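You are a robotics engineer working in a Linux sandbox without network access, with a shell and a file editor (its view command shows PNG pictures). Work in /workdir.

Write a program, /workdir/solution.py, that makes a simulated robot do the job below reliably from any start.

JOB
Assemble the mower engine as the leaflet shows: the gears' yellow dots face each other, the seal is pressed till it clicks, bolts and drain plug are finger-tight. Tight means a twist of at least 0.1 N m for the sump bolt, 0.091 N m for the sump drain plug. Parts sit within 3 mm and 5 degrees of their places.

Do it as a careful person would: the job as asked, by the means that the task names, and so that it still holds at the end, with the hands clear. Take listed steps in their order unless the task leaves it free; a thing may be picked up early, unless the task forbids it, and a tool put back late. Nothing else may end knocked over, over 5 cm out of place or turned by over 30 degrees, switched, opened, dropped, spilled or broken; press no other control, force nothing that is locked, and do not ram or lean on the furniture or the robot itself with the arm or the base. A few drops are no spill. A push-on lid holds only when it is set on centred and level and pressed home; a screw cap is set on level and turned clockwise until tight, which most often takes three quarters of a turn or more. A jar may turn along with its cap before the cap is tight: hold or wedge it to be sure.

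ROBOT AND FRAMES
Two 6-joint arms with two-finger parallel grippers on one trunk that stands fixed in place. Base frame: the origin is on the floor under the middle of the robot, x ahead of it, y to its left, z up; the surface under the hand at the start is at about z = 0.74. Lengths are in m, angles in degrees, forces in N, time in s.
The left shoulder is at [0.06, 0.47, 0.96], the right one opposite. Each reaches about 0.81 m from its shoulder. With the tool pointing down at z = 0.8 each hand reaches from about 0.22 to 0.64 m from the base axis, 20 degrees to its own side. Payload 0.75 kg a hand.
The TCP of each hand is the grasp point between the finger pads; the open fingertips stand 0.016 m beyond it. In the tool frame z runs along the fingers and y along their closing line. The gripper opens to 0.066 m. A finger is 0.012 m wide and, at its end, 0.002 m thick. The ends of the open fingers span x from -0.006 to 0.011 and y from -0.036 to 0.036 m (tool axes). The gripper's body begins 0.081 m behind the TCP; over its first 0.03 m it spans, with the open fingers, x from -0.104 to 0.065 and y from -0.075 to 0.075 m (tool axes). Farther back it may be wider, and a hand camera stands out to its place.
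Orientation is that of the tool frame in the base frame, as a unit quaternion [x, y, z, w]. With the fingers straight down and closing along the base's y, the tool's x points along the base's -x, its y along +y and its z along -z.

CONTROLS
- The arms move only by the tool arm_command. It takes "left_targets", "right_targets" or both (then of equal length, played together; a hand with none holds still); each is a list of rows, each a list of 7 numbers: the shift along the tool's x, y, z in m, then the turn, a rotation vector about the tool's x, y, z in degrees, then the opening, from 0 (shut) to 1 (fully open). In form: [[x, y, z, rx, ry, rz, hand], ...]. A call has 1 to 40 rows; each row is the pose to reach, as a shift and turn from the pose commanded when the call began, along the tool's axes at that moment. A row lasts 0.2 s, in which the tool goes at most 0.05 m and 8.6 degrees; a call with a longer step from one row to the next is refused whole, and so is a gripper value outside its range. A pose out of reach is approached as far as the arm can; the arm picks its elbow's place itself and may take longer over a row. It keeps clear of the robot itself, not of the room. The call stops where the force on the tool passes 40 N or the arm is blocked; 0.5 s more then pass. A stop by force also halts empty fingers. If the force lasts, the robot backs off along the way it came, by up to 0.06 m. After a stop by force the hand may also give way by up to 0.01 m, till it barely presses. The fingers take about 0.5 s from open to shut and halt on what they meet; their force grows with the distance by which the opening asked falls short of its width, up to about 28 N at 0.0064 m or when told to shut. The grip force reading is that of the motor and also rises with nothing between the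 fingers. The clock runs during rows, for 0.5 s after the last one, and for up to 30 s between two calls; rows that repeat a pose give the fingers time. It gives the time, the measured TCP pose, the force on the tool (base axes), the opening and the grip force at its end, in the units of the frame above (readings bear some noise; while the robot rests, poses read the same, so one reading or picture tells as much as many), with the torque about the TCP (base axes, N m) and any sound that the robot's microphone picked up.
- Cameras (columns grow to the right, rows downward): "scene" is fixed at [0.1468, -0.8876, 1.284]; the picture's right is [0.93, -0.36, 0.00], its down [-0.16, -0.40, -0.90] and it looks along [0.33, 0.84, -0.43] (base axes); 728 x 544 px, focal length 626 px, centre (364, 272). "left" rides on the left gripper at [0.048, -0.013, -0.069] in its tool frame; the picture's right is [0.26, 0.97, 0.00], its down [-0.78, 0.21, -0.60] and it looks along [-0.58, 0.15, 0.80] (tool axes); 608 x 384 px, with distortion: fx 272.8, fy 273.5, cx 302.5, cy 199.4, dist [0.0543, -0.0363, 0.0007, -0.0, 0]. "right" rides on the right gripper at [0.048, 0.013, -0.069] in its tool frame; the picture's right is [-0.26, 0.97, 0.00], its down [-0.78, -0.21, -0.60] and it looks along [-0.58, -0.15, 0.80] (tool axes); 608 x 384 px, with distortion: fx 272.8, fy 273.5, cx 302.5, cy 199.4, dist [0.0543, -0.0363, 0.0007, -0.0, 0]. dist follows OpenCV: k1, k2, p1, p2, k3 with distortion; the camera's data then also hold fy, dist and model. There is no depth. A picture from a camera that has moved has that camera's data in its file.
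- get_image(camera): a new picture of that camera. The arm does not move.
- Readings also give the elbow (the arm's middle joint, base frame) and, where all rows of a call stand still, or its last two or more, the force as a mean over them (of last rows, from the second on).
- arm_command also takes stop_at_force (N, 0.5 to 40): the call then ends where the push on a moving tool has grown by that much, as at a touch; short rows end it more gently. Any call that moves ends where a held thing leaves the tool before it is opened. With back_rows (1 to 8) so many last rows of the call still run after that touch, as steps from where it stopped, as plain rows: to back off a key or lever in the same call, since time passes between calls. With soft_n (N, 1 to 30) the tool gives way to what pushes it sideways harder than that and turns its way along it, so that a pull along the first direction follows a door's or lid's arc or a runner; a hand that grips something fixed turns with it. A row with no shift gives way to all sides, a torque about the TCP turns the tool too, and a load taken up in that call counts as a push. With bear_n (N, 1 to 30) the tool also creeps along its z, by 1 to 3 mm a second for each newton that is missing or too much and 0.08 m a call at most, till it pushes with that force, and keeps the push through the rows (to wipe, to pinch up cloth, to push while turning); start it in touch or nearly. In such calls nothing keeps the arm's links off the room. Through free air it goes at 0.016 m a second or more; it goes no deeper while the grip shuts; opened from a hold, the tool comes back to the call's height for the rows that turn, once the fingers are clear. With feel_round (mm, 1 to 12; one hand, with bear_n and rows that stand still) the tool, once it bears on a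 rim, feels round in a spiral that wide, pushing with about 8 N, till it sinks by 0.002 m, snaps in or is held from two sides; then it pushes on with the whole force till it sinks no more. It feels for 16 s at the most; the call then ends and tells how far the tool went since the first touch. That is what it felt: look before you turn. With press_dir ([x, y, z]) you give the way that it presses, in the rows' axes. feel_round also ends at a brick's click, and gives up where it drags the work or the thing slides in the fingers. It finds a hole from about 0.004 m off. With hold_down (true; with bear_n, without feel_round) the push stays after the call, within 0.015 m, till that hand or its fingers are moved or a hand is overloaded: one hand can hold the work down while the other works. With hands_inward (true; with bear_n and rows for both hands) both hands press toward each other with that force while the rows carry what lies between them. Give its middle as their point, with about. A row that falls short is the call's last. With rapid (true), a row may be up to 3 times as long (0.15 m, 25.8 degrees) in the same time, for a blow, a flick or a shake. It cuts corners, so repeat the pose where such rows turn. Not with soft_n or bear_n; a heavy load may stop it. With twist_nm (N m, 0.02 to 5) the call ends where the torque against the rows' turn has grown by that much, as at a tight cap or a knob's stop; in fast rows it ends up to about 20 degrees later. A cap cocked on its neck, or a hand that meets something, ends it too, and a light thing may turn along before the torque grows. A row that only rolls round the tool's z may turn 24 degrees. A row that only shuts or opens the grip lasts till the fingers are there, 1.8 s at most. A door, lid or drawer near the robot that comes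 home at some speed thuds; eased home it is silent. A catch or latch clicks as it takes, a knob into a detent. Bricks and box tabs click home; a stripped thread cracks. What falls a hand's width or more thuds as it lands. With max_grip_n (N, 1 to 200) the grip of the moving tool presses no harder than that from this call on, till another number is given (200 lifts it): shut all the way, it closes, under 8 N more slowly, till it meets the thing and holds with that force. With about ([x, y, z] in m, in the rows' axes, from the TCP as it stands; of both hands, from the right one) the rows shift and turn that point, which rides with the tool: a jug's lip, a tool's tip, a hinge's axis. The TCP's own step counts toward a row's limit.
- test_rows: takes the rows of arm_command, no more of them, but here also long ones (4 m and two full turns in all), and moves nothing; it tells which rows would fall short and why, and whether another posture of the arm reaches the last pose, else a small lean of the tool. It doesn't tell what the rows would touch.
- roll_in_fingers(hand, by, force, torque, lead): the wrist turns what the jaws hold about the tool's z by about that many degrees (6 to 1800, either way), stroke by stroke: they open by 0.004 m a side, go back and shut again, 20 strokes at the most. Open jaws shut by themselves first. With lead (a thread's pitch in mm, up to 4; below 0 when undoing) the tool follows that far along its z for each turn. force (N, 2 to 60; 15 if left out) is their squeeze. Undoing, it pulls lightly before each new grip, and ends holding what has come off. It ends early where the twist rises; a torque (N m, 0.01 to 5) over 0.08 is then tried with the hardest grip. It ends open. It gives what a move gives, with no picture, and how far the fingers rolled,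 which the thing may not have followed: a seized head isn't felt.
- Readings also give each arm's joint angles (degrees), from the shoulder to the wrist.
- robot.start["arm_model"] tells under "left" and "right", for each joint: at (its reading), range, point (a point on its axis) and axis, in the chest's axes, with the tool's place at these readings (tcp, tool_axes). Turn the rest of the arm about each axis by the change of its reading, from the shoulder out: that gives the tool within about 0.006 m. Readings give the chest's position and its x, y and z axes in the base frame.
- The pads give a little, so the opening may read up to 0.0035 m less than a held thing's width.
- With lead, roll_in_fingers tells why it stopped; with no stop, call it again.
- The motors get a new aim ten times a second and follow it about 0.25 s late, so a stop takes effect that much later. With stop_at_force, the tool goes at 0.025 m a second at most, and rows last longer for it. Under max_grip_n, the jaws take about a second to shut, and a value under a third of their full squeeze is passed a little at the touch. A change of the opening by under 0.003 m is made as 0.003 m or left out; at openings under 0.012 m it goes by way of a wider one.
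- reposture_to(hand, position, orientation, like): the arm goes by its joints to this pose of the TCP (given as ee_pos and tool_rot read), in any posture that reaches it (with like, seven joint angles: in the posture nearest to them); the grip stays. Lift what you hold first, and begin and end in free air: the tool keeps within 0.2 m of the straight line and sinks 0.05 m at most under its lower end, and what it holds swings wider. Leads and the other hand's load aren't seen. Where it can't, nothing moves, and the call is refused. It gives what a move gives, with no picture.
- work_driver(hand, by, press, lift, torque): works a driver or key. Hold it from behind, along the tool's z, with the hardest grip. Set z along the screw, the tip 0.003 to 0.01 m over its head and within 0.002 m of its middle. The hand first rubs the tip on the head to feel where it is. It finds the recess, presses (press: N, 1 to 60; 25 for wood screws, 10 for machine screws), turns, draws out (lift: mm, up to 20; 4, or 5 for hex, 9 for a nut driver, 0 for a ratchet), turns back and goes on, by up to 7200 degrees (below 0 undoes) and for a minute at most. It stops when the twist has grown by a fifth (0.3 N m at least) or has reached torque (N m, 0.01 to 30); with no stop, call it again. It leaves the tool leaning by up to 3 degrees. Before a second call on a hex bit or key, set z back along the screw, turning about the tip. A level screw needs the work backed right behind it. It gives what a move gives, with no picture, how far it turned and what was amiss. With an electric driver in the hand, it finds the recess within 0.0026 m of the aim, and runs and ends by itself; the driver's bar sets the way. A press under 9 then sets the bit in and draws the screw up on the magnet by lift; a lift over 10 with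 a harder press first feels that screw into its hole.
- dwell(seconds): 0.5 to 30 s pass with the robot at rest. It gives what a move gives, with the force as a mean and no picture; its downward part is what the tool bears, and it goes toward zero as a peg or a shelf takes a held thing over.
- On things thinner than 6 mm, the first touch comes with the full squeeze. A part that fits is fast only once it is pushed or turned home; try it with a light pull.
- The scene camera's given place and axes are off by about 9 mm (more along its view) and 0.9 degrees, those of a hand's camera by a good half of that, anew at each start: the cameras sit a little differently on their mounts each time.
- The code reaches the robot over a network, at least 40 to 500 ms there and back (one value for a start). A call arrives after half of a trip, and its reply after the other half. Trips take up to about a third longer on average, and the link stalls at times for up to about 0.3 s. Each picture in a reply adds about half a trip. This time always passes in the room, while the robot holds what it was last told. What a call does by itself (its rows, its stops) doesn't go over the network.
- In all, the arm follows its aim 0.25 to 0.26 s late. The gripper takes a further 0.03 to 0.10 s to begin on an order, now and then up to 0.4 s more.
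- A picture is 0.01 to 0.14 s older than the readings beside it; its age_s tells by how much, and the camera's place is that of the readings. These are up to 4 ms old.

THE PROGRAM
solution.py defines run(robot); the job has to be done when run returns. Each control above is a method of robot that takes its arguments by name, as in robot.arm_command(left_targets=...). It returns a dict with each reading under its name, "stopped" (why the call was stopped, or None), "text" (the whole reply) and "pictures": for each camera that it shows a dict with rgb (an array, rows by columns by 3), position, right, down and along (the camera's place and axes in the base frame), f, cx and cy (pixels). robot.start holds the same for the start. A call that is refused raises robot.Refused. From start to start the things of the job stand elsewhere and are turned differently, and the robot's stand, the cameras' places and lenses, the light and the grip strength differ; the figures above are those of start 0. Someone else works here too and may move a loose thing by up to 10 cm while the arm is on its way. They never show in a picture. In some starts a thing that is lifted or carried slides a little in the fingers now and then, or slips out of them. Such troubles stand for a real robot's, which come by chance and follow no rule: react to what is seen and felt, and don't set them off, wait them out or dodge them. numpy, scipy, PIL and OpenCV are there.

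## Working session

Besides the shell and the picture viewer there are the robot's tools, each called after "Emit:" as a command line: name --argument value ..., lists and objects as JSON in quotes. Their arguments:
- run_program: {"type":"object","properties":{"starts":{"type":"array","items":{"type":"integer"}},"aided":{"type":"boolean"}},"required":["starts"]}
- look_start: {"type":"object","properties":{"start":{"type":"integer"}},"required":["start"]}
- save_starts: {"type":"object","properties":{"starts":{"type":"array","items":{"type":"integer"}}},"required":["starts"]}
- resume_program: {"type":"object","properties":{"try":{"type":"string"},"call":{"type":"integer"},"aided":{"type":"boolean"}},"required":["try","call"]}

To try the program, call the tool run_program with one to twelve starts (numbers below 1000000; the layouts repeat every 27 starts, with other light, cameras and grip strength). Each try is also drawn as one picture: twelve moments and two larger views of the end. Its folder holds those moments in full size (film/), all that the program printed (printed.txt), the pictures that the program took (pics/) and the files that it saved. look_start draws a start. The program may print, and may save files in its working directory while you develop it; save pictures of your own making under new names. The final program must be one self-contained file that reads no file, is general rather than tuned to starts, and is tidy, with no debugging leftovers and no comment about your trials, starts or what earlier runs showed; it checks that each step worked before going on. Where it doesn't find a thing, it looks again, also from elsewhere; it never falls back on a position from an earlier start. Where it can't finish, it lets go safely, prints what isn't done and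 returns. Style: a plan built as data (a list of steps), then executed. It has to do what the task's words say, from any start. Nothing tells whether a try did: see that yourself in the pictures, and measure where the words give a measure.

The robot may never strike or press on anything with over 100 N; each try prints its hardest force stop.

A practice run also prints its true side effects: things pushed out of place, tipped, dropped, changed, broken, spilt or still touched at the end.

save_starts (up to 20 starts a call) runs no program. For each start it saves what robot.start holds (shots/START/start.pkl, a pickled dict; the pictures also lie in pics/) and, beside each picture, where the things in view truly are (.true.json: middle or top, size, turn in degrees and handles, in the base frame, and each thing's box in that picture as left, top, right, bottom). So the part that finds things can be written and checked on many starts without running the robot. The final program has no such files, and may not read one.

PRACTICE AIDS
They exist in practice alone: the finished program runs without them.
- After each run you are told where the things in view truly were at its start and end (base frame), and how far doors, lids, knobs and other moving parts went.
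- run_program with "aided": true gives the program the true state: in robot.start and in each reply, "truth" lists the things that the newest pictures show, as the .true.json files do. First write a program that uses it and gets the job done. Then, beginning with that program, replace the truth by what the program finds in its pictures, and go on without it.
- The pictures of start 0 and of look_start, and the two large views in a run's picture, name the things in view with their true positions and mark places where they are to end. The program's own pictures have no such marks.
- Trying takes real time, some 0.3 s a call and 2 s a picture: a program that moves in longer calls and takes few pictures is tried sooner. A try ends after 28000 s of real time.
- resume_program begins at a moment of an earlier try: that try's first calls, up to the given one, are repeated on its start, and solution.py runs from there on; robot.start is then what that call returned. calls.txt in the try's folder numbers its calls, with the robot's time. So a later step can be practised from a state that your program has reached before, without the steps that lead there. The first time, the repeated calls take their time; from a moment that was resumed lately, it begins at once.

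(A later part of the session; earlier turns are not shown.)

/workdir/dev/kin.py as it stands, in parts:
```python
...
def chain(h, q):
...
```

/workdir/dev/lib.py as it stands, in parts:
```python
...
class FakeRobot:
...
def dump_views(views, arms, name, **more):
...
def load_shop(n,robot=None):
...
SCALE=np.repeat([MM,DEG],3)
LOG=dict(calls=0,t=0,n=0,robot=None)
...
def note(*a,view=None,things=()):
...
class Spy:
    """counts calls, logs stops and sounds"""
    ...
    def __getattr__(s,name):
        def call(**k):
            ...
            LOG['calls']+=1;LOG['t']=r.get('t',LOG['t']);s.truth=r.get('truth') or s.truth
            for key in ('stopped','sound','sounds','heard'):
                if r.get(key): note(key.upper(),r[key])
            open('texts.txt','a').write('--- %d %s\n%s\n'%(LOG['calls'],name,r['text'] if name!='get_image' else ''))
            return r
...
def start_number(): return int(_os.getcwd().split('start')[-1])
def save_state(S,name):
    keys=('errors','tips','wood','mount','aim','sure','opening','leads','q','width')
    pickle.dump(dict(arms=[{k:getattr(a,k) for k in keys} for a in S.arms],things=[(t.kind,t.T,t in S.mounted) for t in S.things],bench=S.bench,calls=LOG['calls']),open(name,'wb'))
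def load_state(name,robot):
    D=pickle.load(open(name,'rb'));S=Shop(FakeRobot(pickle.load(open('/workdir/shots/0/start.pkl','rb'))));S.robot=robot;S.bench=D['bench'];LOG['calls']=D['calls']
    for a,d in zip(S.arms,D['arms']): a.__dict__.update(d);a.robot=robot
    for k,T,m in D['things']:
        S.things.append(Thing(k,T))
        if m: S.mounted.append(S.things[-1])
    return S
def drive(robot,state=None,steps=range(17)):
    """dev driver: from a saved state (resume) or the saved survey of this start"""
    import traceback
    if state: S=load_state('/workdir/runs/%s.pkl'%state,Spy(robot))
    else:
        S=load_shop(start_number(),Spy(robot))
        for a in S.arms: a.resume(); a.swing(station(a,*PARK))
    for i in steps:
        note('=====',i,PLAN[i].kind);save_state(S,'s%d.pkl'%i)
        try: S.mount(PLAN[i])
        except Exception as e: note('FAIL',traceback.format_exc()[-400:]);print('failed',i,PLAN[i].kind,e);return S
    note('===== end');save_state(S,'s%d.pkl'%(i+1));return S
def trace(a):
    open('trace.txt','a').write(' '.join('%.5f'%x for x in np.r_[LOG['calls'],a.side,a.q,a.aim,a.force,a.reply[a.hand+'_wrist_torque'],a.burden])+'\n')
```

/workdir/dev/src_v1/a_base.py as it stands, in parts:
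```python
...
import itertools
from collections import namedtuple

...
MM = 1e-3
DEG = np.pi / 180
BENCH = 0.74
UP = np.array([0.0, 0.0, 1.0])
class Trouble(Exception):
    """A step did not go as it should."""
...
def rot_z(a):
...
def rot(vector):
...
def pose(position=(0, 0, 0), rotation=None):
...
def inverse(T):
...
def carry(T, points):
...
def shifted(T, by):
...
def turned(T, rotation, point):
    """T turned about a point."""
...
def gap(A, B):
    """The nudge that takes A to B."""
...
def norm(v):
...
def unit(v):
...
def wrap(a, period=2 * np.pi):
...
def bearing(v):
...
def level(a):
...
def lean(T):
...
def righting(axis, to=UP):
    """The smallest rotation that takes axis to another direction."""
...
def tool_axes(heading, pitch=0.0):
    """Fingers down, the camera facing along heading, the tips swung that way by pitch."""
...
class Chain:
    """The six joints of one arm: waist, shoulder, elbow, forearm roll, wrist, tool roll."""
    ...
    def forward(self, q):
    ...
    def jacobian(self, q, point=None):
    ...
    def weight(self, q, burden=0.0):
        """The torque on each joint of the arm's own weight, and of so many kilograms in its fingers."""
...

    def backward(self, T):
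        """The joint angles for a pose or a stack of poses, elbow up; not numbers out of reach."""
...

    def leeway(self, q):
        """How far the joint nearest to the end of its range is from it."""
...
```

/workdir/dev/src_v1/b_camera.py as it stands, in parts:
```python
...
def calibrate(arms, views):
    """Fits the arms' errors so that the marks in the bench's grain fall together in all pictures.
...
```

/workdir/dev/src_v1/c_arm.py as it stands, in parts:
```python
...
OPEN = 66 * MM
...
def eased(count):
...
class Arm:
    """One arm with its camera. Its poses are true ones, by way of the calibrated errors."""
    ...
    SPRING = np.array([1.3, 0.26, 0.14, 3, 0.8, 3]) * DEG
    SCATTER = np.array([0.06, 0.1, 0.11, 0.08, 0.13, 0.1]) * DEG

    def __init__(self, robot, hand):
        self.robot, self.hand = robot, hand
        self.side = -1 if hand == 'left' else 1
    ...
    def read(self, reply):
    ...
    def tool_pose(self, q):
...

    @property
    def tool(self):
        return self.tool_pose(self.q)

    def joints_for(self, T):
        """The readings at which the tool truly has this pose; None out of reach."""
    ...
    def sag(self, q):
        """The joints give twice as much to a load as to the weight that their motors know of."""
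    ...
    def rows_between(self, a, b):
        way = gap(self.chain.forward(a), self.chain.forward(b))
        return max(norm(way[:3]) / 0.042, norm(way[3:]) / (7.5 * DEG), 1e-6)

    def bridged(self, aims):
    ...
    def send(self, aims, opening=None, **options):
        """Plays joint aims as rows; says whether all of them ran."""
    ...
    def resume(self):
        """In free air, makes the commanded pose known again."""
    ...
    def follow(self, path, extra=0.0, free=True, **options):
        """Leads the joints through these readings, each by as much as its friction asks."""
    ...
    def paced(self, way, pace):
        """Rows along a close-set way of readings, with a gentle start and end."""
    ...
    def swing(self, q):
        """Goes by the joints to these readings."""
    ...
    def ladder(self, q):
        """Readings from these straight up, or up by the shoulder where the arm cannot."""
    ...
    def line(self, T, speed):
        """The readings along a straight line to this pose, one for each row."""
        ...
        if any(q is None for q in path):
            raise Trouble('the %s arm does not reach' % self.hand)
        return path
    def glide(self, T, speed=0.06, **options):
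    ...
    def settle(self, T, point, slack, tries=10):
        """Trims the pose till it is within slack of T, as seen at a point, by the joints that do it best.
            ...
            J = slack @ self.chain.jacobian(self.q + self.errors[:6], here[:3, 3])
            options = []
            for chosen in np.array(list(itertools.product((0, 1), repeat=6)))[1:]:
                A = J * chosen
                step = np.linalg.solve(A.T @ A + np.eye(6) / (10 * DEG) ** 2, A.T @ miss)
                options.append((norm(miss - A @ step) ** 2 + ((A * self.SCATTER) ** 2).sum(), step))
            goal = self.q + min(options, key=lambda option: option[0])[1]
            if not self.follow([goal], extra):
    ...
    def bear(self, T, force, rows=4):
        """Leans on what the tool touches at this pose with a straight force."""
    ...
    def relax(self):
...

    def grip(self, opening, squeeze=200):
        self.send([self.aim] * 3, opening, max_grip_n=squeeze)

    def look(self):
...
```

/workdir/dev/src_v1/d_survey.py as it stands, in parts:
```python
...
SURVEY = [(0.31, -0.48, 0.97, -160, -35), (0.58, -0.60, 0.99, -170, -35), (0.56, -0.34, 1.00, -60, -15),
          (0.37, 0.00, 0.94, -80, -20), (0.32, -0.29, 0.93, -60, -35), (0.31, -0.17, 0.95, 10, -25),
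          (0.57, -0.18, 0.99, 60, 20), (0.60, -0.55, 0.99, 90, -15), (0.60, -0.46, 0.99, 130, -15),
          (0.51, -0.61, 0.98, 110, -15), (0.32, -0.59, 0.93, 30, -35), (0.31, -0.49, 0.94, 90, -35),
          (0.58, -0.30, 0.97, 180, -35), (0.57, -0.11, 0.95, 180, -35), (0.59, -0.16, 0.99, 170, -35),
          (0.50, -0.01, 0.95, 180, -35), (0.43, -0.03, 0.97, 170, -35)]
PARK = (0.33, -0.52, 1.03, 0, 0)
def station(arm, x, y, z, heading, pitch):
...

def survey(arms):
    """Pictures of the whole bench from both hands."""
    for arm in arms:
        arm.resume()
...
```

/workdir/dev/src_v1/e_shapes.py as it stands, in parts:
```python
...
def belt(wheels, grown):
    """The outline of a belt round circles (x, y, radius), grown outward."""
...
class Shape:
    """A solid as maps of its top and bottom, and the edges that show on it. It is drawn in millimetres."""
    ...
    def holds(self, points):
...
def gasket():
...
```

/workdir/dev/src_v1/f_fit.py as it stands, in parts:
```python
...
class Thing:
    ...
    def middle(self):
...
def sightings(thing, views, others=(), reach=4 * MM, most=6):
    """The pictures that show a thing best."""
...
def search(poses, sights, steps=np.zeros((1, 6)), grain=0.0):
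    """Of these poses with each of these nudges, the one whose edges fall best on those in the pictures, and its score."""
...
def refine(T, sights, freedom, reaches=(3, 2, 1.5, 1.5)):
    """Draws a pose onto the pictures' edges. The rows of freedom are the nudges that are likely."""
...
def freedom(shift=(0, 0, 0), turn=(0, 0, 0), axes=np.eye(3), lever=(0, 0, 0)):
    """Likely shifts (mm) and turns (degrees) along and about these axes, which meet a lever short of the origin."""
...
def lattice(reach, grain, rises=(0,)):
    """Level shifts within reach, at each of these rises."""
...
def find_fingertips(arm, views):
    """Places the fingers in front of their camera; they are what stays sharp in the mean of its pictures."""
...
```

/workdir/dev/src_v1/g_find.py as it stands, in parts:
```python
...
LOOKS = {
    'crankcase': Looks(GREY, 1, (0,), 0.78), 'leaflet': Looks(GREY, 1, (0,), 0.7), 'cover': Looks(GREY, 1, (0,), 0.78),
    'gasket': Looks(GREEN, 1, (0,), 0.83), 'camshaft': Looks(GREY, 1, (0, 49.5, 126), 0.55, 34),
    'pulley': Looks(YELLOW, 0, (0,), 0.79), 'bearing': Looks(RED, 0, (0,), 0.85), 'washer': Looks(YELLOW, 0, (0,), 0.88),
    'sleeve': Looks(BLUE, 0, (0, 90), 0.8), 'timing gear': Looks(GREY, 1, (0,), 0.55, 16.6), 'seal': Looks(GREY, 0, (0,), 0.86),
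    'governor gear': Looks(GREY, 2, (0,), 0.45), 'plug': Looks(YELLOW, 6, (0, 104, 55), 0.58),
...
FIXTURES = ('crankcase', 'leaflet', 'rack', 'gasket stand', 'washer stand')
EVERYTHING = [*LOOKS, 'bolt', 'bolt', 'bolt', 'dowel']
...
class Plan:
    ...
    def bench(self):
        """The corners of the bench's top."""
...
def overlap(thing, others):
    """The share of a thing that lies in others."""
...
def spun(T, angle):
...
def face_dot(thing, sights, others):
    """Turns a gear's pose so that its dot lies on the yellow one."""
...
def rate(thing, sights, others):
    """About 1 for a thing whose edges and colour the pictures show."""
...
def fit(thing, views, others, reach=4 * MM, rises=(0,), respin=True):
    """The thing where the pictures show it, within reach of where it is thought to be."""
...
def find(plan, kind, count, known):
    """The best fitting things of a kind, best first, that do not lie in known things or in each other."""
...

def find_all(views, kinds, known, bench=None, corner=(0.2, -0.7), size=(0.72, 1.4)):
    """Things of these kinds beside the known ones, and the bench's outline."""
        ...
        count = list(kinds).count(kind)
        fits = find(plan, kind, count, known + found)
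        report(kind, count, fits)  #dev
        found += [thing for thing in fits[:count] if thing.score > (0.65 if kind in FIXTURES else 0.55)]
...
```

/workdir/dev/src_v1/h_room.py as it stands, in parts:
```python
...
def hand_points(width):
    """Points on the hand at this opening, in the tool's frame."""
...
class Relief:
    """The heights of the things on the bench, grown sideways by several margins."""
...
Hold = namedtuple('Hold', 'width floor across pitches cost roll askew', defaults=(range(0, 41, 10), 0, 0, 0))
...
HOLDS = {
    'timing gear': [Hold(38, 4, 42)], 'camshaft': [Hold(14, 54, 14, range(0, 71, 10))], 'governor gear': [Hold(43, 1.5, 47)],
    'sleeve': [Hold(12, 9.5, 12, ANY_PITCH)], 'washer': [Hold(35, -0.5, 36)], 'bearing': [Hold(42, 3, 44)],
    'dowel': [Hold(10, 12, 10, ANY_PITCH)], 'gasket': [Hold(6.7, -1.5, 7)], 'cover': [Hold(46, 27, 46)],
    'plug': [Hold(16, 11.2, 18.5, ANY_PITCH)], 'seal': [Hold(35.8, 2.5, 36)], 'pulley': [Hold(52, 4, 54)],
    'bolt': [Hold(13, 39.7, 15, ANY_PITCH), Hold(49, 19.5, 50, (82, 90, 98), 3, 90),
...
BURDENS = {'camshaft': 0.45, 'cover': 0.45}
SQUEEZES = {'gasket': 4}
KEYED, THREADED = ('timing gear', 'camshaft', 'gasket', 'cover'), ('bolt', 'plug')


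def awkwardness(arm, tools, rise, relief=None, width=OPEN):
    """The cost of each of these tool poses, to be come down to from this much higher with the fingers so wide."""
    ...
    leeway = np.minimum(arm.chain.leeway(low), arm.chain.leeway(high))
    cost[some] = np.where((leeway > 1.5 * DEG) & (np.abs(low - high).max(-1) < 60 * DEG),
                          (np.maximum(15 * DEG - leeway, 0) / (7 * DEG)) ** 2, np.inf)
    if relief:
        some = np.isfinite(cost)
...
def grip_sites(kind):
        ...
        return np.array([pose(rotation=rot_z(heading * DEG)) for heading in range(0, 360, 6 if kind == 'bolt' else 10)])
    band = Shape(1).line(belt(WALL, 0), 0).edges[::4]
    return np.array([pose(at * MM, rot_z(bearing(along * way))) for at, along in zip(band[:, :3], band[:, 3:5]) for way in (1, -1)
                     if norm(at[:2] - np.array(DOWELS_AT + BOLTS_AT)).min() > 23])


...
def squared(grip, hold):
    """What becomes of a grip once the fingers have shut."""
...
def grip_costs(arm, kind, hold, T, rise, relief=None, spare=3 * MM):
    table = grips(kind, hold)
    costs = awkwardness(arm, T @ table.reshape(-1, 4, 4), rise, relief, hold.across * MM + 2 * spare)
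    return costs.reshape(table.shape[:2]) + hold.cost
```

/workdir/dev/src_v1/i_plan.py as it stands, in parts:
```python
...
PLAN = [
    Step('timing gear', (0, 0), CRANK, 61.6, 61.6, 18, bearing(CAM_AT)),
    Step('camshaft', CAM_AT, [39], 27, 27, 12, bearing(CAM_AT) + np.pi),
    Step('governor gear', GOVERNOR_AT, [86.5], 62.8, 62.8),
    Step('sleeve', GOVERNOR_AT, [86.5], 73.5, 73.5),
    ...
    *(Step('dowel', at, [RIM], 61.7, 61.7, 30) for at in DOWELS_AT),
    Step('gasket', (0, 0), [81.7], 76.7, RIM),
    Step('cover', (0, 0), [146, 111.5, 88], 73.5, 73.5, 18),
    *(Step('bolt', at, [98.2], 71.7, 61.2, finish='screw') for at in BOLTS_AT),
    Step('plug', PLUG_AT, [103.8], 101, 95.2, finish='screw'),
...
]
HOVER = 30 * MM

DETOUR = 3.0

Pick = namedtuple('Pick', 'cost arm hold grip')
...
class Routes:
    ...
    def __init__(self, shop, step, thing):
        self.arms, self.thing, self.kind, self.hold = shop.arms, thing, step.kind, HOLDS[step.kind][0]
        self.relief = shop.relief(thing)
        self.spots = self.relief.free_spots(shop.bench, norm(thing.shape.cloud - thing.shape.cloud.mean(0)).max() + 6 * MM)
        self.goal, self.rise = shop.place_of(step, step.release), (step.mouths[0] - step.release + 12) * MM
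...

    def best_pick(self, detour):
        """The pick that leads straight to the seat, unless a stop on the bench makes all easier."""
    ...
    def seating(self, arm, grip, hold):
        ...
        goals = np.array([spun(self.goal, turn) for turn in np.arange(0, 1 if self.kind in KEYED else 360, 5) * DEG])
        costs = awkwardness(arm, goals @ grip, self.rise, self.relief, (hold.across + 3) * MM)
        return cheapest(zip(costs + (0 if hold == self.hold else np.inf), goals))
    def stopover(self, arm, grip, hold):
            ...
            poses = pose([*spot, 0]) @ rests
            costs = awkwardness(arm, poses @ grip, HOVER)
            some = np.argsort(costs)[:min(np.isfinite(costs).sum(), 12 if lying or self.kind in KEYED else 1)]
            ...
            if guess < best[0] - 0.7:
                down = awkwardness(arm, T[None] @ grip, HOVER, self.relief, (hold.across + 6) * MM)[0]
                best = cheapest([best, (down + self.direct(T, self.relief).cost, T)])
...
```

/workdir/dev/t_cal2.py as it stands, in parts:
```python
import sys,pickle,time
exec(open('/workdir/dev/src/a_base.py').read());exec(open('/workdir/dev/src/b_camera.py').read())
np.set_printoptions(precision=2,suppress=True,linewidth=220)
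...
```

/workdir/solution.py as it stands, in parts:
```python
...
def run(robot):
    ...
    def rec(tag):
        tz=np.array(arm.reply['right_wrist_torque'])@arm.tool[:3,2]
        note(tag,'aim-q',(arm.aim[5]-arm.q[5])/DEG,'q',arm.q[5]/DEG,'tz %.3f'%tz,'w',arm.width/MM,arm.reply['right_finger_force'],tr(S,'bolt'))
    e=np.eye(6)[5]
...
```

```bash
cd /workdir/dev; python - <<'X'
import re
def sub(f,a,b,n=1):
    s=open('src/'+f).read();assert s.count(a)>=1,(f,a);open('src/'+f,'w').write(s.replace(a,b) if n==0 else s.replace(a,b,n))
# chain: vectorised strain
sub('a_base.py','''    def backward(self, T):''','''    def strain(self, q, T, burden):
        """The weight's torque on the shoulder, for stacks of joint angles with their poses."""
        elbow = self.UPPER * np.sin(q[..., 1] + self.BEND)
        wrist = elbow + self.FORE * np.sin(q[..., 1] + q[..., 2])
        offset = T[..., :2, 3] - self.shoulder[:2]
        tool = offset[..., 0] * np.cos(q[..., 0]) + offset[..., 1] * np.sin(self.side * q[..., 0])
        return 9.81 * (0.7 * elbow + 0.72 * wrist + (0.28 + burden) * tool)

    def backward(self, T):''')
sub('c_arm.py','''    SCATTER = np.array([0.06, 0.1, 0.11, 0.08, 0.13, 0.1]) * DEG
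''','''    SCATTER = np.array([0.06, 0.1, 0.11, 0.08, 0.13, 0.1]) * DEG
    # the torque (N m) against which the shoulder still rises freely
    STRENGTH = 9.35
''')
sub('c_arm.py','''    def joints_for(self, T):''','''    @property
    def strained(self):
        return self.chain.strain(self.q, self.tool, self.burden) > self.STRENGTH

    def joints_for(self, T):''')
sub('c_arm.py','''        return max(norm(way[:3]) / 0.042, norm(way[3:]) / (7.5 * DEG), 1e-6)
''','''        rolls_only = np.abs(a - b)[:5].max() < 1e-9
        return max(norm(way[:3]) / 0.042, norm(way[3:]) / ((18 if rolls_only else 7.5) * DEG), 1e-6)
''')
sub('c_arm.py','''                options.append((norm(miss - A @ step) ** 2 + ((A * self.SCATTER) ** 2).sum(), step))
''','''                if step[1] >= 0 or not stiff:
                    options.append((norm(miss - A @ step) ** 2 + ((A * self.SCATTER) ** 2).sum(), step))
''')
sub('c_arm.py','''            options = []
            for chosen''','''            options, stiff = [], self.chain.strain(self.q, here, self.burden) > self.STRENGTH + 0.4
            for chosen''')
sub('c_arm.py','''    def grip(self, opening, squeeze=200):
        self.send([self.aim] * 3, opening, max_grip_n=squeeze)
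''','''    def haul(self, T):
        """Lifts a heavy load to the height of this pose and draws it in till the shoulder has strength to spare.

        Far out the shoulder only creeps, so the elbow does the lifting.
        """
        across = np.cross(UP, unit((T[:3, 3] - self.chain.shoulder) * [1, 1, 0]))
        kept, free = np.vstack([np.r_[across, 0, 0, 0], np.eye(6)[2:]]), [0, 2, 3, 4, 5]
        for _ in range(250):
            below = T[2, 3] - self.tool[2, 3]
            if not self.strained and below < 12 * MM:
                return
            for rise in (30 * MM, 10 * MM, 0, -10 * MM):
                q, goal = self.q.copy(), shifted(T, UP * min(rise - below, 0))
                for _ in range(3):
                    q[free] += np.linalg.solve((kept @ self.chain.jacobian(q))[:, free], kept @ gap(self.tool_pose(q), goal))
                if self.chain.leeway(q) > -3 * DEG:
                    break
            aim = q + self.sag(q) - np.eye(6)[1] * 2.3 * DEG
            if not self.send([self.aim + (aim - self.aim) * t for t in eased(6)] + [aim] * 24):
                break
            note('haul', self.q / DEG, self.tool[2, 3] - T[2, 3], float(self.chain.strain(self.q, self.tool, self.burden))) if _ % 1 == 0 else 0  #dev
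        raise Trouble('the %s arm cannot lift its load' % self.hand)

    def grip(self, opening):
        self.send([self.aim] * 3, opening)

    def roll(self, angle, opening, **options):
        """Sets the fingers, then rolls them clockwise; says whether they got all the way."""
        return self.send([self.aim] * 2 + [self.aim + np.eye(6)[5] * self.side * angle], opening, **options)
''')
sub('c_arm.py'," if _ % 1 == 0 else 0","")
# survey
s=open('src/d_survey.py').read();i=s.index('\n\ndef survey(arms)');open('src/d_survey.py','w').write(s[:i])
# find: the stand lies under the gasket
sub('g_find.py','''        fits = find(plan, kind, count, known + found)
''','''        if kind == 'gasket stand':
            fits = [fit(stand_under(thing), views, known + found) for thing in found if thing.kind == 'gasket']
        else:
            fits = find(plan, kind, count, known + found)
''')
sub('g_find.py','''def find_all(''','''def stand_under(gasket):
    return Thing('gasket stand', pose([*carry(gasket.T, [3 * MM, -25 * MM, 0])[:2], BENCH], rot_z(bearing(gasket.T[:, 0]))))


def find_all(''')
# holds
sub('h_room.py',"'gasket': [Hold(6.7, -1.5, 7)]","'gasket': [Hold(17.5, -1.5, 19)]")
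sub('h_room.py',"SQUEEZES = {'gasket': 4}\n","# The gasket buckles in a firm grip: the fingers shut on it only to this width.\nGENTLE = {'gasket': 17 * MM}\n")
sub('h_room.py','''    band = Shape(1).line(belt(WALL, 0), 0).edges[::4]
    return np.array([pose(at * MM, rot_z(bearing(along * way))) for at, along in zip(band[:, :3], band[:, 3:5]) for way in (1, -1)
                     if norm(at[:2] - np.array(DOWELS_AT + BOLTS_AT)).min() > 23])
''','''    band, eyes = Shape(1).line(belt(WALL, 0), 0, 1, 0).edges, np.array(DOWELS_AT + BOLTS_AT)
    band = band[norm(band[:, None, :2] - eyes).argmin(0)]
    return np.array([pose((np.r_[eye, 0] + 0.7 * outward) * MM, rot_z(bearing(along * way)))
                     for eye, along, outward in zip(eyes, band[:, 3:6], band[:, 6:]) for way in (1, -1)])
''')
sub('h_room.py','''def awkwardness(arm, tools, rise, relief=None, width=OPEN):''','''def awkwardness(arm, tools, rise, relief=None, width=OPEN, burden=0.0):''')
sub('h_room.py','''    cost[some] = np.where((leeway > 1.5 * DEG) & (np.abs(low - high).max(-1) < 60 * DEG),
                          (np.maximum(15 * DEG - leeway, 0) / (7 * DEG)) ** 2, np.inf)
''','''    strain = np.maximum(arm.chain.strain(low, tools[some], burden) - arm.STRENGTH + 0.1, 0)
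    cost[some] = np.where((leeway > 1.5 * DEG) & (np.abs(low - high).max(-1) < 60 * DEG),
                          (np.maximum(15 * DEG - leeway, 0) / (7 * DEG)) ** 2 + 3 * strain, np.inf)
''')
sub('h_room.py','''hold.across * MM + 2 * spare)''','''hold.across * MM + 2 * spare, BURDENS.get(kind, 0))''')
sub('i_plan.py','''(hold.across + 3) * MM)''','''(hold.across + 3) * MM, self.burden)''')
sub('i_plan.py','''costs = awkwardness(arm, poses @ grip, HOVER)''','''costs = awkwardness(arm, poses @ grip, HOVER, burden=self.burden)''')
sub('i_plan.py','''(hold.across + 6) * MM)[0]''','''(hold.across + 6) * MM, self.burden)[0]''')
sub('i_plan.py','''        self.relief = shop.relief(thing)
''','''        self.relief, self.burden = shop.relief(thing), BURDENS.get(step.kind, 0)
''')
sub('i_plan.py',"[98.2], 71.7, 61.2,","[98.2], 70, 60.7,")
sub('i_plan.py',"[81.7], 76.7, RIM)","[81.7], 75.7, RIM)")
X
cat > src/j_shop.py <<'X'


# ---------------------------------------------------------------------------- the work

PAD = np.array([4, 0, 13]) * MM
SEEN = 0.62


def slacks(sideways, height, turn):
    """Weights for a nudge, from how much is allowed in mm and degrees."""
    return np.diag(1 / np.r_[np.array([sideways, sideways, height]) * MM, [turn * DEG] * 3])


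class Load:
    """A thing in the fingers."""

    def __init__(self, arm, thing, hold, grip):
        self.arm, self.thing, self.hold, self.origin, self.score = arm, thing, hold, thing.T, 1.0
        inside = inverse(arm.tool) @ thing.T
        pinched = carry(inside, carry(grip, PAD))
        if not hold.roll:
            inside = turned(inside, righting(inside[:3, 2], unit(inside[:3, 2] * [1, 0, 1])), pinched)
        if thing.kind in THREADED:
            inside = spun(inside, wrap(bearing(inside[1, :2]) - 90 * DEG, 60 * DEG))
        self.inside = shifted(inside, [0, -pinched[1], 0])

    @property
    def T(self):
        return self.arm.tool @ self.inside

    @property
    def grip(self):
        return inverse(self.inside)

    @property
    def lost(self):
        return self.score < 0.5 or self.arm.width < (0.75 * self.hold.width - 1.5) * MM

    def tool_for(self, T):
        return T @ self.grip

    def measure(self, others):
        """Looks how the thing lies in the fingers now, where it may have slid or swung."""
        view = self.arm.look()
        axes, pinch, own = view.tool[:3, :3], carry(view.tool, PAD), self.T[:3, 2]

        def drawn(T):
            thing, lever = self.thing.at(T), T[:3, 3] - pinch
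            likely = np.vstack([freedom((0.7, 0.3, 0.5), (0.5, 2, 0), axes, lever), np.r_[np.cross(own, lever), own] * DEG])
            thing.T = refine(T, sightings(thing, [view], others, 8 * MM), likely, (5, 3, 2, 1.5, 1.5))
            return rate(thing, sightings(thing, [view], others), others), thing.T

        score, T = drawn(self.T)
        if score < 0.9 * self.score:
            sights = sightings(self.thing.at(self.T), [view], others, 25 * MM)
            swings = [axes[:, 1] * a for a in range(-32, 33, 4)] + [own * a for a in range(-12, 13, 2) if self.thing.kind == 'gasket']
            slides = np.array([np.r_[axes @ [x, 0, z], 0, 0, 0] for x in range(-8, 9) for z in range(-4, 11)]) * MM
            other = drawn(search([turned(self.T, rot(swing * DEG), pinch) for swing in swings], sights, slides, 1.5 * MM)[0])
            note('slid?', score, other[0], gap(self.inside, inverse(view.tool) @ other[1]) / SCALE)  #dev
            score, T = other if other[0] > score + 0.1 else (score, T)
        note('measure', self.thing.kind, gap(self.inside, inverse(view.tool) @ T) / SCALE, score, self.arm.width / MM, view=view, things=[self.thing.at(T)])  #dev
        self.inside, self.score = inverse(view.tool) @ T, score
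        if self.lost:
            raise Trouble('the %s is not in the fingers' % self.thing.kind)


class Shop:
    """The two arms and what is known of the things on the bench."""

    def __init__(self, robot):
        self.robot = robot
        self.arms = [Arm(robot, hand) for hand in ('left', 'right')]
        self.things, self.mounted, self.bench, self.load, self.surveys = [], [], None, None, 0

    @property
    def loose(self):
        return [thing for thing in self.things if thing.kind not in FIXTURES and thing not in self.mounted]

    def others(self, without):
        return [thing for thing in self.things if thing is not without]

    def relief(self, without=None):
        return Relief(self.others(without))

    def place_of(self, step, height):
        for thing in self.things:
            if thing.kind == 'crankcase':
                return thing.T @ pose(np.r_[step.at, height] * MM, rot_z(step.turn))
        raise Trouble('the crankcase is not to be seen')

    # ------------------------------------------------------------------------ getting about

    def move(self, arm, goal):
        """Brings an arm to these readings by a way that is clear of everything."""
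        load = self.load if self.load and self.load.arm is arm else None
        relief, points = self.relief(load and load.thing), hand_points(max(arm.width, arm.opening))
        if load:
            points = np.vstack([points, load.thing.at(load.inside).points(400)])

        def room(way):
            return relief.room(np.array([arm.tool_pose(q) for q in way]), points, 0.6, 12 * MM)

        def across(i, j, arch):
            t = np.linspace(0, 1, int(np.abs((up[i] - down[j]) * [3, 3, 2, 1, 1, 0.7]).sum() / (5 * DEG)) + 3)[:, None]
            return up[i] + (down[j] - up[i]) * t - np.sin(np.pi * t) * np.eye(6)[1] * arch * 5 * DEG

        arm.resume()
        if arm.strained:
            self.draw_in()
        up, down = arm.ladder(arm.q), arm.ladder(goal)
        rungs = [range(room(ladder).argmax(), len(ladder), 2) for ladder in (up, down)]
        best = -1.0, None
        for choice in sorted(itertools.product(*rungs, (0, 1, 2, 4)), key=lambda c: c[0] + c[1] + 2.5 * c[2]):
            best = max(best, (room(across(*choice)).min(), choice))
            if best[0] > 11 * MM:
                break
        note('move', arm.hand, best) if best[0] < 11 * MM else 0  #dev
        if best[0] < 2 * MM:
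            raise Trouble('there is no clear way for the %s arm' % arm.hand)
        i, j, _ = best[1]
        legs = (up[:i + 1], 0.55), (across(*best[1]), 1.0), (down[j::-1], 0.55)
        if not arm.follow([q for way, pace in legs if len(way) > 1 for q in arm.paced(way, pace)] + [goal]):
            raise Trouble('the %s arm was stopped on its way' % arm.hand)

    def draw_in(self):
        """Hauls the load toward the shoulder, high enough to pass over what is in the way."""
        arm, relief = self.load.arm, self.relief(self.load.thing)
        inward, points = unit((arm.chain.shoulder - arm.tool[:3, 3]) * [1, 1, 0]), self.load.thing.at(self.load.inside).points()
        for rise in np.arange(30, 150, 10) * MM:
            way = np.array([shifted(arm.tool, UP * rise + inward * step * MM) for step in range(-10, 120, 10)])
            if relief.room(way, points, 0.6, 12 * MM).min() > 11 * MM:
                break
        arm.haul(shifted(arm.tool, UP * rise))

    def travel(self, arm, T):
        """Brings a tool to a pose, with the other arm out of the way."""
        goal = arm.joints_for(T)
        if goal is None:
            raise Trouble('the %s arm does not reach' % arm.hand)
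        self.park([other for other in self.arms if other is not arm])
        self.move(arm, goal)

    def park(self, arms):
        for arm in sorted(arms, key=lambda arm: -arm.side * arm.tool[1, 3]):
            if np.abs(arm.q - station(arm, *PARK))[:5].max() > 5 * DEG:
                self.move(arm, station(arm, *PARK))

    # ------------------------------------------------------------------------ looking

    def survey(self):
        """Pictures of the whole bench from both hands, each time from other places."""
        aside = np.array([3, 0, 0, 0, 0, 12]) * DEG * (0, 1, -1, 2, -2)[self.surveys % 5]
        views, self.surveys = [], self.surveys + 1
        self.park(self.arms)
        for arm in self.arms:
            arm.opening = OPEN
            for place in SURVEY:
                self.move(arm, np.clip(station(arm, *place) + aside, Chain.LOW, Chain.HIGH))
                views.append(arm.look())
            self.park([arm])
        return views

    def get_ready(self):
        views = self.survey()
        if calibrate(self.arms, views) > 0.5 * MM:
            views += self.survey()
            calibrate(self.arms, views)
        for arm in self.arms:
            find_fingertips(arm, views)
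        self.things, self.bench = find_all(views, EVERYTHING, [])
        keep(self, views)  #dev

    def take_stock(self):
        """Looks the bench over again, and seeks the things that are not where they were."""
        views = self.survey()
        for thing in self.loose:
            seen = fit(thing, views, self.things)
            note('stock', thing.kind, thing.middle, seen.score) if seen.score < 0.9 else 0  #dev
            if seen.score > 0.8:
                thing.T = seen.T
            else:
                self.things.remove(thing)
        missing = Counter(EVERYTHING) - Counter(thing.kind for thing in self.things)
        found = find_all(views, list(missing.elements()), self.things, self.bench)[0]
        note('found', *[(t.kind, t.middle / MM, float(lean(t.T) / DEG), t.score) for t in found])  #dev
        self.things += found
        keep(self, views)  #dev

    def recognise(self, arm, thing):
        """Looks whether a thing is still about where it was, and notes more exactly where."""
        view = arm.look()
        seen = fit(thing, [view], self.things, 3 * MM, respin=False)
        if seen.score < 0.85:
            other = fit(thing, [view], self.things, 12 * MM)
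            seen = other if other.score > seen.score + 0.1 else seen
        note('recognise', thing.kind, gap(thing.T, seen.T) / SCALE, seen.score, view=view, things=[seen])  #dev
        if seen.score < SEEN:
            raise Trouble('the %s is not where it was' % thing.kind)
        thing.T = seen.T

    def gauge(self, arm, thing):
        """Looks where along its axis a thing has ended, and how it is turned; says whether it shows at all."""
        view, looks, others = arm.look(), LOOKS[thing.kind], self.others(thing)
        turns = np.arange(0, 60 if thing.kind in THREADED else 1, 10) * DEG
        steps, fits = lattice(0.5 * MM, 0.5 * MM, np.arange(-3, 4) * MM), []
        for rise in np.arange(0, 25, 6) * MM:
            seen = thing.at(shifted(thing.T, UP * rise))
            sights = sightings(seen, [view], others, 6 * MM)
            seen.T = search([spun(seen.T, turn) for turn in turns], sights, steps, MM)[0]
            if looks.dot:
                facing, dotted = face_dot(seen, sights, others)
                seen.T = facing if dotted else seen.T
            seen.T = refine(seen.T, sights, freedom((0.3, 0.3, 2), (0.3, 0.3, 2 * bool(looks.repeats))))
            fits.append((rate(seen, sightings(seen, [view], others), others) - rise / (150 * MM), seen.T))
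        score, T = max(fits, key=lambda option: option[0])
        note('gauge', thing.kind, gap(thing.T, T) / SCALE, score, view=view, things=[thing.at(T)])  #dev
        if score > SEEN:
            thing.T = T
        return score > SEEN

    # ------------------------------------------------------------------------ handling

    def close_on(self, thing, pick):
        """From right above, goes down to a thing and grips it."""
        arm, tool = pick.arm, thing.T @ pick.grip
        near = shifted(tool, UP * np.clip(thing.points()[:, 2].max() - carry(tool, PAD)[2] + 5 * MM, 8 * MM, 22 * MM))
        arm.glide(near)
        arm.settle(near, carry(near, PAD), slacks(1.0, 1.5, 1.5), 4)
        arm.glide(tool, 0.03)
        left = arm.settle(tool, carry(tool, PAD), slacks(1.0, 0.7, 1.5), 3)
        note('at grip', gap(arm.tool, tool) / SCALE, left)  #dev
        self.recognise(arm, thing)
        if norm(carry(thing.T @ pick.grip, PAD) - carry(tool, PAD)) > 4 * MM:
            raise Trouble('the %s has moved under the fingers' % thing.kind)
        arm.grip(GENTLE.get(thing.kind, 0.0))
        arm.burden = BURDENS.get(thing.kind, 0.0)
        self.load = Load(arm, thing, pick.hold, squared(pick.grip, pick.hold))
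        note('shut', arm.width / MM, arm.reply[arm.hand + '_finger_force'], gap(inverse(pick.grip), self.load.inside) / SCALE)  #dev

    def take(self, thing, pick):
        arm, relief = pick.arm, self.relief(thing)
        widths = np.minimum(pick.hold.across * MM + np.array([14, 10, 6]) * MM, OPEN)
        _, arm.opening = cheapest((awkwardness(arm, thing.T @ pick.grip[None], HOVER, relief, w)[0] - w / (8 * MM), w) for w in widths)
        self.travel(arm, shifted(thing.T @ pick.grip, UP * HOVER))
        self.recognise(arm, thing)
        self.close_on(thing, pick)
        if arm.strained:
            self.draw_in()
        else:
            arm.glide(shifted(arm.tool, UP * HOVER))
        self.load.measure(self.others(thing))

    def let_go(self, rise):
        load, arm = self.load, self.load.arm
        arm.relax()
        load.thing.T, self.load, arm.burden = load.T, None, 0.0
        arm.grip(min((load.hold.across + 5) * MM, OPEN))
        arm.glide(shifted(arm.tool, UP * rise))

    def put_down(self, T):
        load, arm = self.load, self.load.arm
        self.travel(arm, shifted(load.tool_for(T), UP * HOVER))
        load.measure(self.others(load.thing))
        arm.glide(shifted(load.tool_for(T), UP * 6 * MM))
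        arm.settle(shifted(load.tool_for(T), UP * 6 * MM), T[:3, 3], slacks(1.5, 2, 1), 3)
        arm.glide(shifted(load.tool_for(T), UP * -1 * MM), 0.02, free=False)
        note('down', gap(load.T, T) / SCALE)  #dev
        self.let_go(HOVER)
        load.thing.T = pose([*load.thing.T[:2, 3], T[2, 3]], T[:3, :3])
        self.recognise(arm, load.thing)

    def uncover(self, thing):
        """Lays aside what lies on a thing."""
        for other in self.loose:
            resting = other.at(shifted(other.T, -UP * 2 * MM))
            if other.middle[2] > thing.middle[2] + MM and overlap(thing, [resting]) > 0.1:
                routes = Routes(self, next(step for step in PLAN if step.kind == other.kind), other)
                self.take(other, routes.easiest())
                self.put_down(routes.spot_for(self.load))

    def fetch(self, step):
        """Takes a part for this step, with stops on the bench if need be; returns its pose for letting go."""
        parts = [thing for thing in self.loose if thing.kind == step.kind]
        if not parts:
            raise Trouble('the %s is not to be seen' % step.kind)
        for thing in parts:
            self.uncover(thing)
        for detour in DETOUR * np.array([1, 4, 8, 100]):
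            options = [Routes(self, step, thing) for thing in parts]
            pick, routes = min(((routes.best_pick(detour), routes) for routes in options), key=lambda option: option[0].cost)
            note('pick', step.kind, pick.arm.hand, pick.cost, pick.hold, float(np.arccos(-(routes.thing.T @ pick.grip)[2, 2]) / DEG))  #dev
            if not np.isfinite(pick.cost):
                break
            self.take(routes.thing, pick)
            cost, goal = routes.seating(pick.arm, self.load.grip, pick.hold)
            onward, spot = routes.stopover(pick.arm, self.load.grip, pick.hold) if cost > routes.least + detour else (np.inf, None)
            if onward + detour < cost:
                self.put_down(spot)
                parts = [routes.thing]
            elif np.isfinite(cost):
                return goal
            else:
                break
        raise Trouble('no hand can bring the %s to its place' % step.kind)

    # ------------------------------------------------------------------------ fitting

    def mount(self, step):
        goal = self.fetch(step)
        arm, thing, hold = self.load.arm, self.load.thing, self.load.hold
        rise = max(HOVER, (step.mouths[0] - step.release + 12) * MM)
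        Insertion(self, step, goal).enter()
        for _ in range(3):
            Insertion(self, step, goal).bottom()
            grip, spin = self.load.grip, bearing((inverse(goal) @ self.load.T)[:, 0])
            self.let_go(rise)
            thing.T = spun(shifted(goal, UP * (step.seat - step.release) * MM), spin)
            if not self.gauge(arm, thing):
                raise Trouble('the %s does not show in its place' % step.kind)
            miss = gap(goal, thing.T)
            if miss[2] < 2.2 * MM and (abs(miss[5]) < 3 * DEG or step.kind not in KEYED):
                thing.T = shifted(thing.T, goal[:3, 3] + UP * (step.seat - step.release) * MM - thing.T[:3, 3])
                return self.mounted.append(thing)
            self.close_on(thing, Pick(0, arm, hold, grip))
        raise Trouble('the %s does not go home' % step.kind)

    def stand_over(self, point, tip, opening, swing, without):
        """Brings this point of a hand over a point, as upright as it reaches; returns the arm and the pose there."""
        relief, options = self.relief(without), []
        for arm in self.arms:
            outward = bearing(point - arm.chain.shoulder)
            for slant, turn in [(0, turn) for turn in range(-90, 91, 15)] + [(slant, 0) for slant in range(2, 31, 2)]:
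                tool = pose(point, tool_axes(outward + turn * DEG, slant * DEG)) @ pose(-tip)
                sweep = np.array([spun(tool, angle) for angle in (-swing, 0, swing)])
                options.append((awkwardness(arm, sweep, HOVER, relief, opening).max() + slant / 4 + abs(turn) / 90, arm, tool))
        cost, arm, tool = cheapest(options)
        note('stand', arm.hand, cost, float(np.arccos(-tool[2, 2]) / DEG))  #dev
        if not np.isfinite(cost):
            raise Trouble('no hand reaches the %s' % without.kind)
        arm.opening = opening
        self.travel(arm, shifted(tool, UP * HOVER))
        return arm, tool

    def screw(self, step, thing):
        """Turns a hexagon clockwise, stroke by stroke, till the wrist twice in a row feels it tight."""
        hold, seat, tip = HOLDS[step.kind][0], self.place_of(step, step.seat), np.array([0, 0, 11 * MM])
        opening = (hold.across + 7) * MM
        arm, home = self.stand_over(carry(seat, UP * (hold.floor + 5.5) * MM), tip, opening, 60 * DEG, thing)
        stroke = (120 if home[2, 2] < -np.cos(7 * DEG) else 60) * DEG
        thing.T = seat
        height = (thing.T[2, 3] - seat[2, 3]) if self.gauge(arm, thing) else (step.release - step.seat - 2) * MM
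        arm.glide(spun(shifted(home, UP * (height + 14 * MM)), -stroke / 2))
        tight = 0
        for count in range(int(10 * 360 * DEG / stroke)):
            tool = spun(shifted(home, UP * max(height - THREAD * count * stroke / (360 * DEG), 0)), -stroke / 2)
            if count == 0 or not arm.sure:
                arm.resume()
                arm.glide(tool, 0.03)
            arm.settle(tool, carry(tool, tip), slacks(1.2, 1.2, 3), 3)
            before = arm.q[5]
            tight = 0 if arm.roll(stroke, 0.0, twist_nm=0.15) else tight + 1
            note('stroke', count, (arm.q[5] - before) / DEG, arm.width / MM, gap(arm.tool, tool)[:3] / MM, arm.force) if tight or count % 6 == 0 else 0  #dev
            if tight:
                arm.grip(opening)
            else:
                arm.roll(-stroke, opening)
            if tight == 2:
                break
        arm.resume()
        arm.glide(shifted(home, UP * HOVER))
        thing.T = seat
        if tight < 2 or (self.gauge(arm, thing) and thing.T[2, 3] > seat[2, 3] + 2.2 * MM):
            raise Trouble('the %s does not get tight' % step.kind)

    def press(self, step, thing):
        """Presses a ring home with a fingertip on each side of the crank."""
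        thing.T = self.place_of(step, step.seat)
        top, tip = carry(thing.T, UP * thing.shape.high[2]), np.array([4, 0, 15]) * MM
        arm, home = self.stand_over(top, tip, 27 * MM, 0.0, thing)
        for height in (HOVER, (step.release - step.seat + 4) * MM):
            arm.glide(shifted(home, UP * height), 0.03)
            arm.settle(shifted(home, UP * height), top + UP * height, slacks(0.7, 1.5, 1), 5)
        clicked = False
        for force in (6, 12, 18, 24, 30, 36, 42, 48):
            arm.bear(shifted(home, UP * (arm.tool[2, 3] - home[2, 3])), -UP * force)
            clicked = 'click' in arm.reply['text']
            note('press', force, gap(home, arm.tool) / SCALE, arm.force, clicked)  #dev
            if clicked:
                break
        arm.relax()
        arm.glide(shifted(home, UP * (HOVER + 10 * MM)))
        self.gauge(arm, thing)
        if not clicked:
            raise Trouble('the %s does not click' % step.kind)

    # ------------------------------------------------------------------------ the job

    def free_hands(self):
        """Puts back what a hand still holds."""
        if self.load and not self.load.lost:
            self.put_down(self.load.origin)
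        self.load = None
        for arm in self.arms:
            arm.burden = 0.0

    def carry_out(self, number, step):
        for attempt in range(ATTEMPTS):
            try:
                if attempt:
                    self.free_hands()
                    if len(self.mounted) == number:
                        self.take_stock()
                if len(self.mounted) == number:
                    self.mount(step)
                return step.finish and getattr(self, step.finish)(step, self.mounted[number])
            except Trouble as trouble:
                note('TROUBLE', trouble)  #dev
                print('Trouble: %s.' % trouble)
        raise Trouble('the %s could not be fitted' % step.kind)


class Insertion:
    """Leads the load down its axis to the pose for letting go."""

    def __init__(self, shop, step, goal):
        self.load, self.arm, self.step, self.goal, self.shop = shop.load, shop.load.arm, step, goal, shop
        self.offset = np.zeros(3)

    def part_at(self, height):
        return shifted(self.goal, UP * (height - self.step.release) * MM + self.offset)

    def tool_at(self, height):
        return self.load.tool_for(self.part_at(height))

    @property
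    def height(self):
        return (self.load.T[2, 3] - self.goal[2, 3]) / MM + self.step.release

    def push(self, to, most):
        """Leans on the part, harder whenever it sinks no more; says whether it got down to this height."""
        for force in np.arange(12, most + 1, 6):
            before = np.inf
            while to < self.height < before - 0.5:
                before = self.height
                self.arm.bear(self.tool_at(self.height), -UP * force)
                note('bear', force, self.height - self.step.release, gap(self.arm.tool, self.tool_at(self.height)) / SCALE, self.arm.force)  #dev
        return self.height <= to

    def enter(self):
        arm, step, others = self.arm, self.step, self.shop.others(self.load.thing)
        self.shop.travel(arm, self.tool_at(step.mouths[0] + 12))
        self.load.measure(others)
        for mouth in step.mouths:
            for attempt in range(8):
                self.offset = level(attempt * 137.5 * DEG) * np.sqrt(max(attempt - 1, 0)) * 0.6 * MM
                arm.glide(self.tool_at(mouth + 3), 0.03)
                if attempt:
                    self.load.measure(others)
                left = arm.settle(self.tool_at(mouth + 3), self.part_at(mouth + 3)[:3, 3], slacks(0.5, 1.5, 1.0), 6)
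                note('over mouth', gap(arm.tool, self.tool_at(mouth + 3)) / SCALE, left, view=arm.look(), things=[self.load.thing.at(self.load.T)])  #dev
                arm.glide(self.tool_at(max(mouth - 8, step.release - 3)), 0.012, free=False)
                note('entered', self.height - mouth, gap(arm.tool, self.tool_at(self.height)) / SCALE, arm.force)  #dev
                if self.push(max(mouth - 4, step.release + 1), min(step.force, 18 + 6 * attempt)):
                    break
            else:
                raise Trouble('the %s does not go in' % step.kind)

    def bottom(self):
        if self.height > self.step.release + 1 or abs(gap(self.load.T, self.goal)[5]) > 1.5 * DEG:
            self.arm.glide(self.tool_at(self.step.release - 3), 0.03, free=False)
        self.push(self.step.release + 0.5, self.step.force)
        note('seated', self.height - self.step.release, gap(self.arm.tool, self.tool_at(self.height)) / SCALE, self.arm.force, view=self.arm.look(), things=[self.load.thing.at(self.load.T)])  #dev
        if self.load.lost:
            raise Trouble('the %s has left the fingers' % self.step.kind)


def run(robot):
    shop, done = Shop(robot), 0
    try:
        shop.get_ready()
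        for number, step in enumerate(PLAN):
            shop.carry_out(number, step)
            done += 1
    except (Trouble, robot.Refused) as trouble:
        print('Stopped, as %s. Not done: %s.' % (trouble, ', '.join(step.kind for step in PLAN[done:])))
    shop.free_hands()
    shop.park(shop.arms)
X
python - <<'X'
def sub(f,a,b,n=1):
    s=open(f).read();assert s.count(a)>=1,(f,a);open(f,'w').write(s.replace(a,b,n))
sub('src/a_base.py','from collections import namedtuple','from collections import Counter, namedtuple')
sub('src/i_plan.py','''HOVER = 30 * MM

DETOUR = 3.0
''','''HOVER, THREAD = 30 * MM, 1.25 * MM
DETOUR, ATTEMPTS = 3.0, 5
''')
sub('src/i_plan.py','''    def best_pick(self, detour):''','''    def easiest(self):
        return cheapest(self.picks(self.thing.T, self.hold, self.relief))

    def spot_for(self, load):
        spot = self.stopover(load.arm, load.grip, load.hold)[1]
        if spot is None:
            raise Trouble('there is no room to lay the %s down' % self.kind)
        return spot

    def best_pick(self, detour):''')
s=open('lib.py').read();i=s.index('def save_state');j=s.index('def trace')
s=s[:i]+'''def save_state(S,name):
    keys=('errors','tips','wood','mount','aim','sure','opening','leads','q','width')
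    pickle.dump(dict(arms=[{k:getattr(a,k) for k in keys} for a in S.arms],things=[(t.kind,t.T,S.mounted.index(t)+1 if t in S.mounted else 0) for t in S.things],bench=S.bench,calls=LOG['calls'],surveys=S.surveys),open(name,'wb'))
def load_state(name,robot):
    D=pickle.load(open(name,'rb'));S=Shop(FakeRobot(pickle.load(open('/workdir/shots/0/start.pkl','rb'))));S.robot=robot;S.bench=D['bench'];LOG['calls']=D['calls'];S.surveys=D.get('surveys',1)
    for a,d in zip(S.arms,D['arms']): a.__dict__.update(d);a.robot=robot
    for k,T,m in sorted(D['things'],key=lambda e:e[2]):
        S.things.append(Thing(k,T))
        if m: S.mounted.append(S.things[-1])
    return S
def keep(S,views):
    dump_views(views,S.arms,'survey%d.pkl'%S.surveys)
    pickle.dump(([(k.kind,k.T,k.score) for k in S.things],S.bench),open('known%d.pkl'%S.surveys,'wb'))
def drive(robot,state=None,steps=range(17)):
    """dev driver: from a saved state (resume), the saved survey of this start, or a new survey"""
    import traceback
    n=start_number()
    if state: S=load_state('/workdir/runs/%s.pkl'%state,Spy(robot))
    elif _os.path.exists('/workdir/data/k%d.pkl'%n):
        S=load_shop(n,Spy(robot));S.surveys=1
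        for a in S.arms: a.resume(); a.swing(station(a,*PARK))
    else:
        S=Shop(Spy(robot));S.get_ready();note('ready',len(S.things),*[(t.kind,t.score) for t in S.things if t.score<.85])
    for i in steps:
        note('=====',i,PLAN[i].kind);save_state(S,'s%d.pkl'%i)
        try: S.carry_out(i,PLAN[i])
        except Exception as e: note('FAIL',traceback.format_exc()[-500:]);print('failed',i,PLAN[i].kind,e);return S
    note('===== end');save_state(S,'s%d.pkl'%(i+1));S.park(S.arms);return S
'''+s[j:]
s=s.replace("            for key in ('stopped','sound','sounds','heard'):\n                if r.get(key): note(key.upper(),r[key])\n","            for key in r:\n                if (key=='stopped' or key not in s.start and 'mean' not in key and key!='truth') and r[key] and 'twist' not in str(r[key]): note(key.upper(),r[key])\n")
open('lib.py','w').write(s)
X
python - <<'X'
from lib import *
c=Chain(1,np.array([.06,-.47,.96]))
for q in ([20,59,48,5,54,10],[-40,41,71,20,40,50]):
    q=np.array(q)*DEG;print(c.weight(q,.45)[1],c.strain(q,c.forward(q),.45))
c=Chain(-1,np.array([.06,.47,.96]));print(c.weight(q,.45)[1],c.strain(q,c.forward(q),.45))
S=load_shop(4)
print(max(c.strain(station(a,*p),a.chain.forward(station(a,*p)),0) for a in S.arms[:1] for p in SURVEY))
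X
./sol.sh "drive(robot,'027_start4/s10',range(10,17))"
```

```text
10.700834557792929 10.623231885937313
9.807277764215666 9.755040340091082
9.807277764215666 9.755040340091082
7.519000062940237
```

Emit:
resume_program --try "027_start4" --call 314 --aided true

```text
start 4: the program ran to its end; ended at 1730 s after 784 calls; force stops 0; side effects: en gasket broken; picture: runs/035_start4/film.png
truly, at the start (base frame, m): timing gear middle [0.26, -0.108, 0.747], turned 165.0 degrees; camshaft middle [0.522, -0.57, 0.778], turned 16.0 degrees; governor gear middle [0.314, -0.467, 0.749], turned 124.0 degrees; governor sleeve middle [0.291, -0.554, 0.749], turned 112.0 degrees; thrust washer middle [0.389, -0.548, 0.741], turned 93.0 degrees; ball bearing middle [0.345, -0.343, 0.746], turned -87.0 degrees; dowel pin middle [0.264, -0.176, 0.75], turned 145.0 degrees; dowel pin middle [0.262, -0.252, 0.75], turned 12.0 degrees; sump gasket middle [0.339, 0.195, 0.755], turned -99.0 degrees; sump cover middle [0.558, 0.199, 0.76], turned -98.0 degrees; drive pulley middle [0.38, -0.256, 0.751], turned 173.0 degrees; oil seal middle [0.302, -0.233, 0.744], turned 6.0 degrees; sump drain plug middle [0.54, -0.153, 0.75], turned -6.0 degrees; sump bolt middle [0.46, 0.04, 0.746], turned 87.0 degrees; sump bolt middle [0.415, -0.332, 0.746], turned 117.0 degrees; sump bolt middle [0.594, -0.446, 0.747], turned -59.0 degrees
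truly, at the end (base frame, m): sump gasket middle [0.396, -0.085, 0.813], turned -90.0 degrees; sump cover middle [0.397, -0.085, 0.834], turned -90.0 degrees; drive pulley middle [0.38, -0.256, 0.751], turned 173.0 degrees; oil seal middle [0.302, -0.233, 0.744], turned 6.0 degrees; sump drain plug middle [0.349, -0.085, 0.854], turned -31.0 degrees; sump bolt middle [0.339, -0.145, 0.825], turned 44.0 degrees; sump bolt middle [0.349, -0.028, 0.825], turned 155.0 degrees; sump bolt middle [0.457, -0.157, 0.825], turned 160.0 degrees; sump bolt middle [0.447, -0.037, 0.825], turned 103.0 degrees; washer rest middle [0.385, -0.485, 0.746], turned -90.0 degrees; bolt rack middle [0.477, -0.375, 0.756], turned -90.0 degrees; gasket rest middle [0.339, 0.19, 0.747], turned -99.0 degrees
Trouble: the plug does not go in.
Trouble: the right arm was stopped on its way.
Trouble: no hand can bring the plug to its place.
Trouble: no hand can bring the plug to its place.
Trouble: no hand can bring the plug to its place.
failed 14 plug the plug could not be fitted
```

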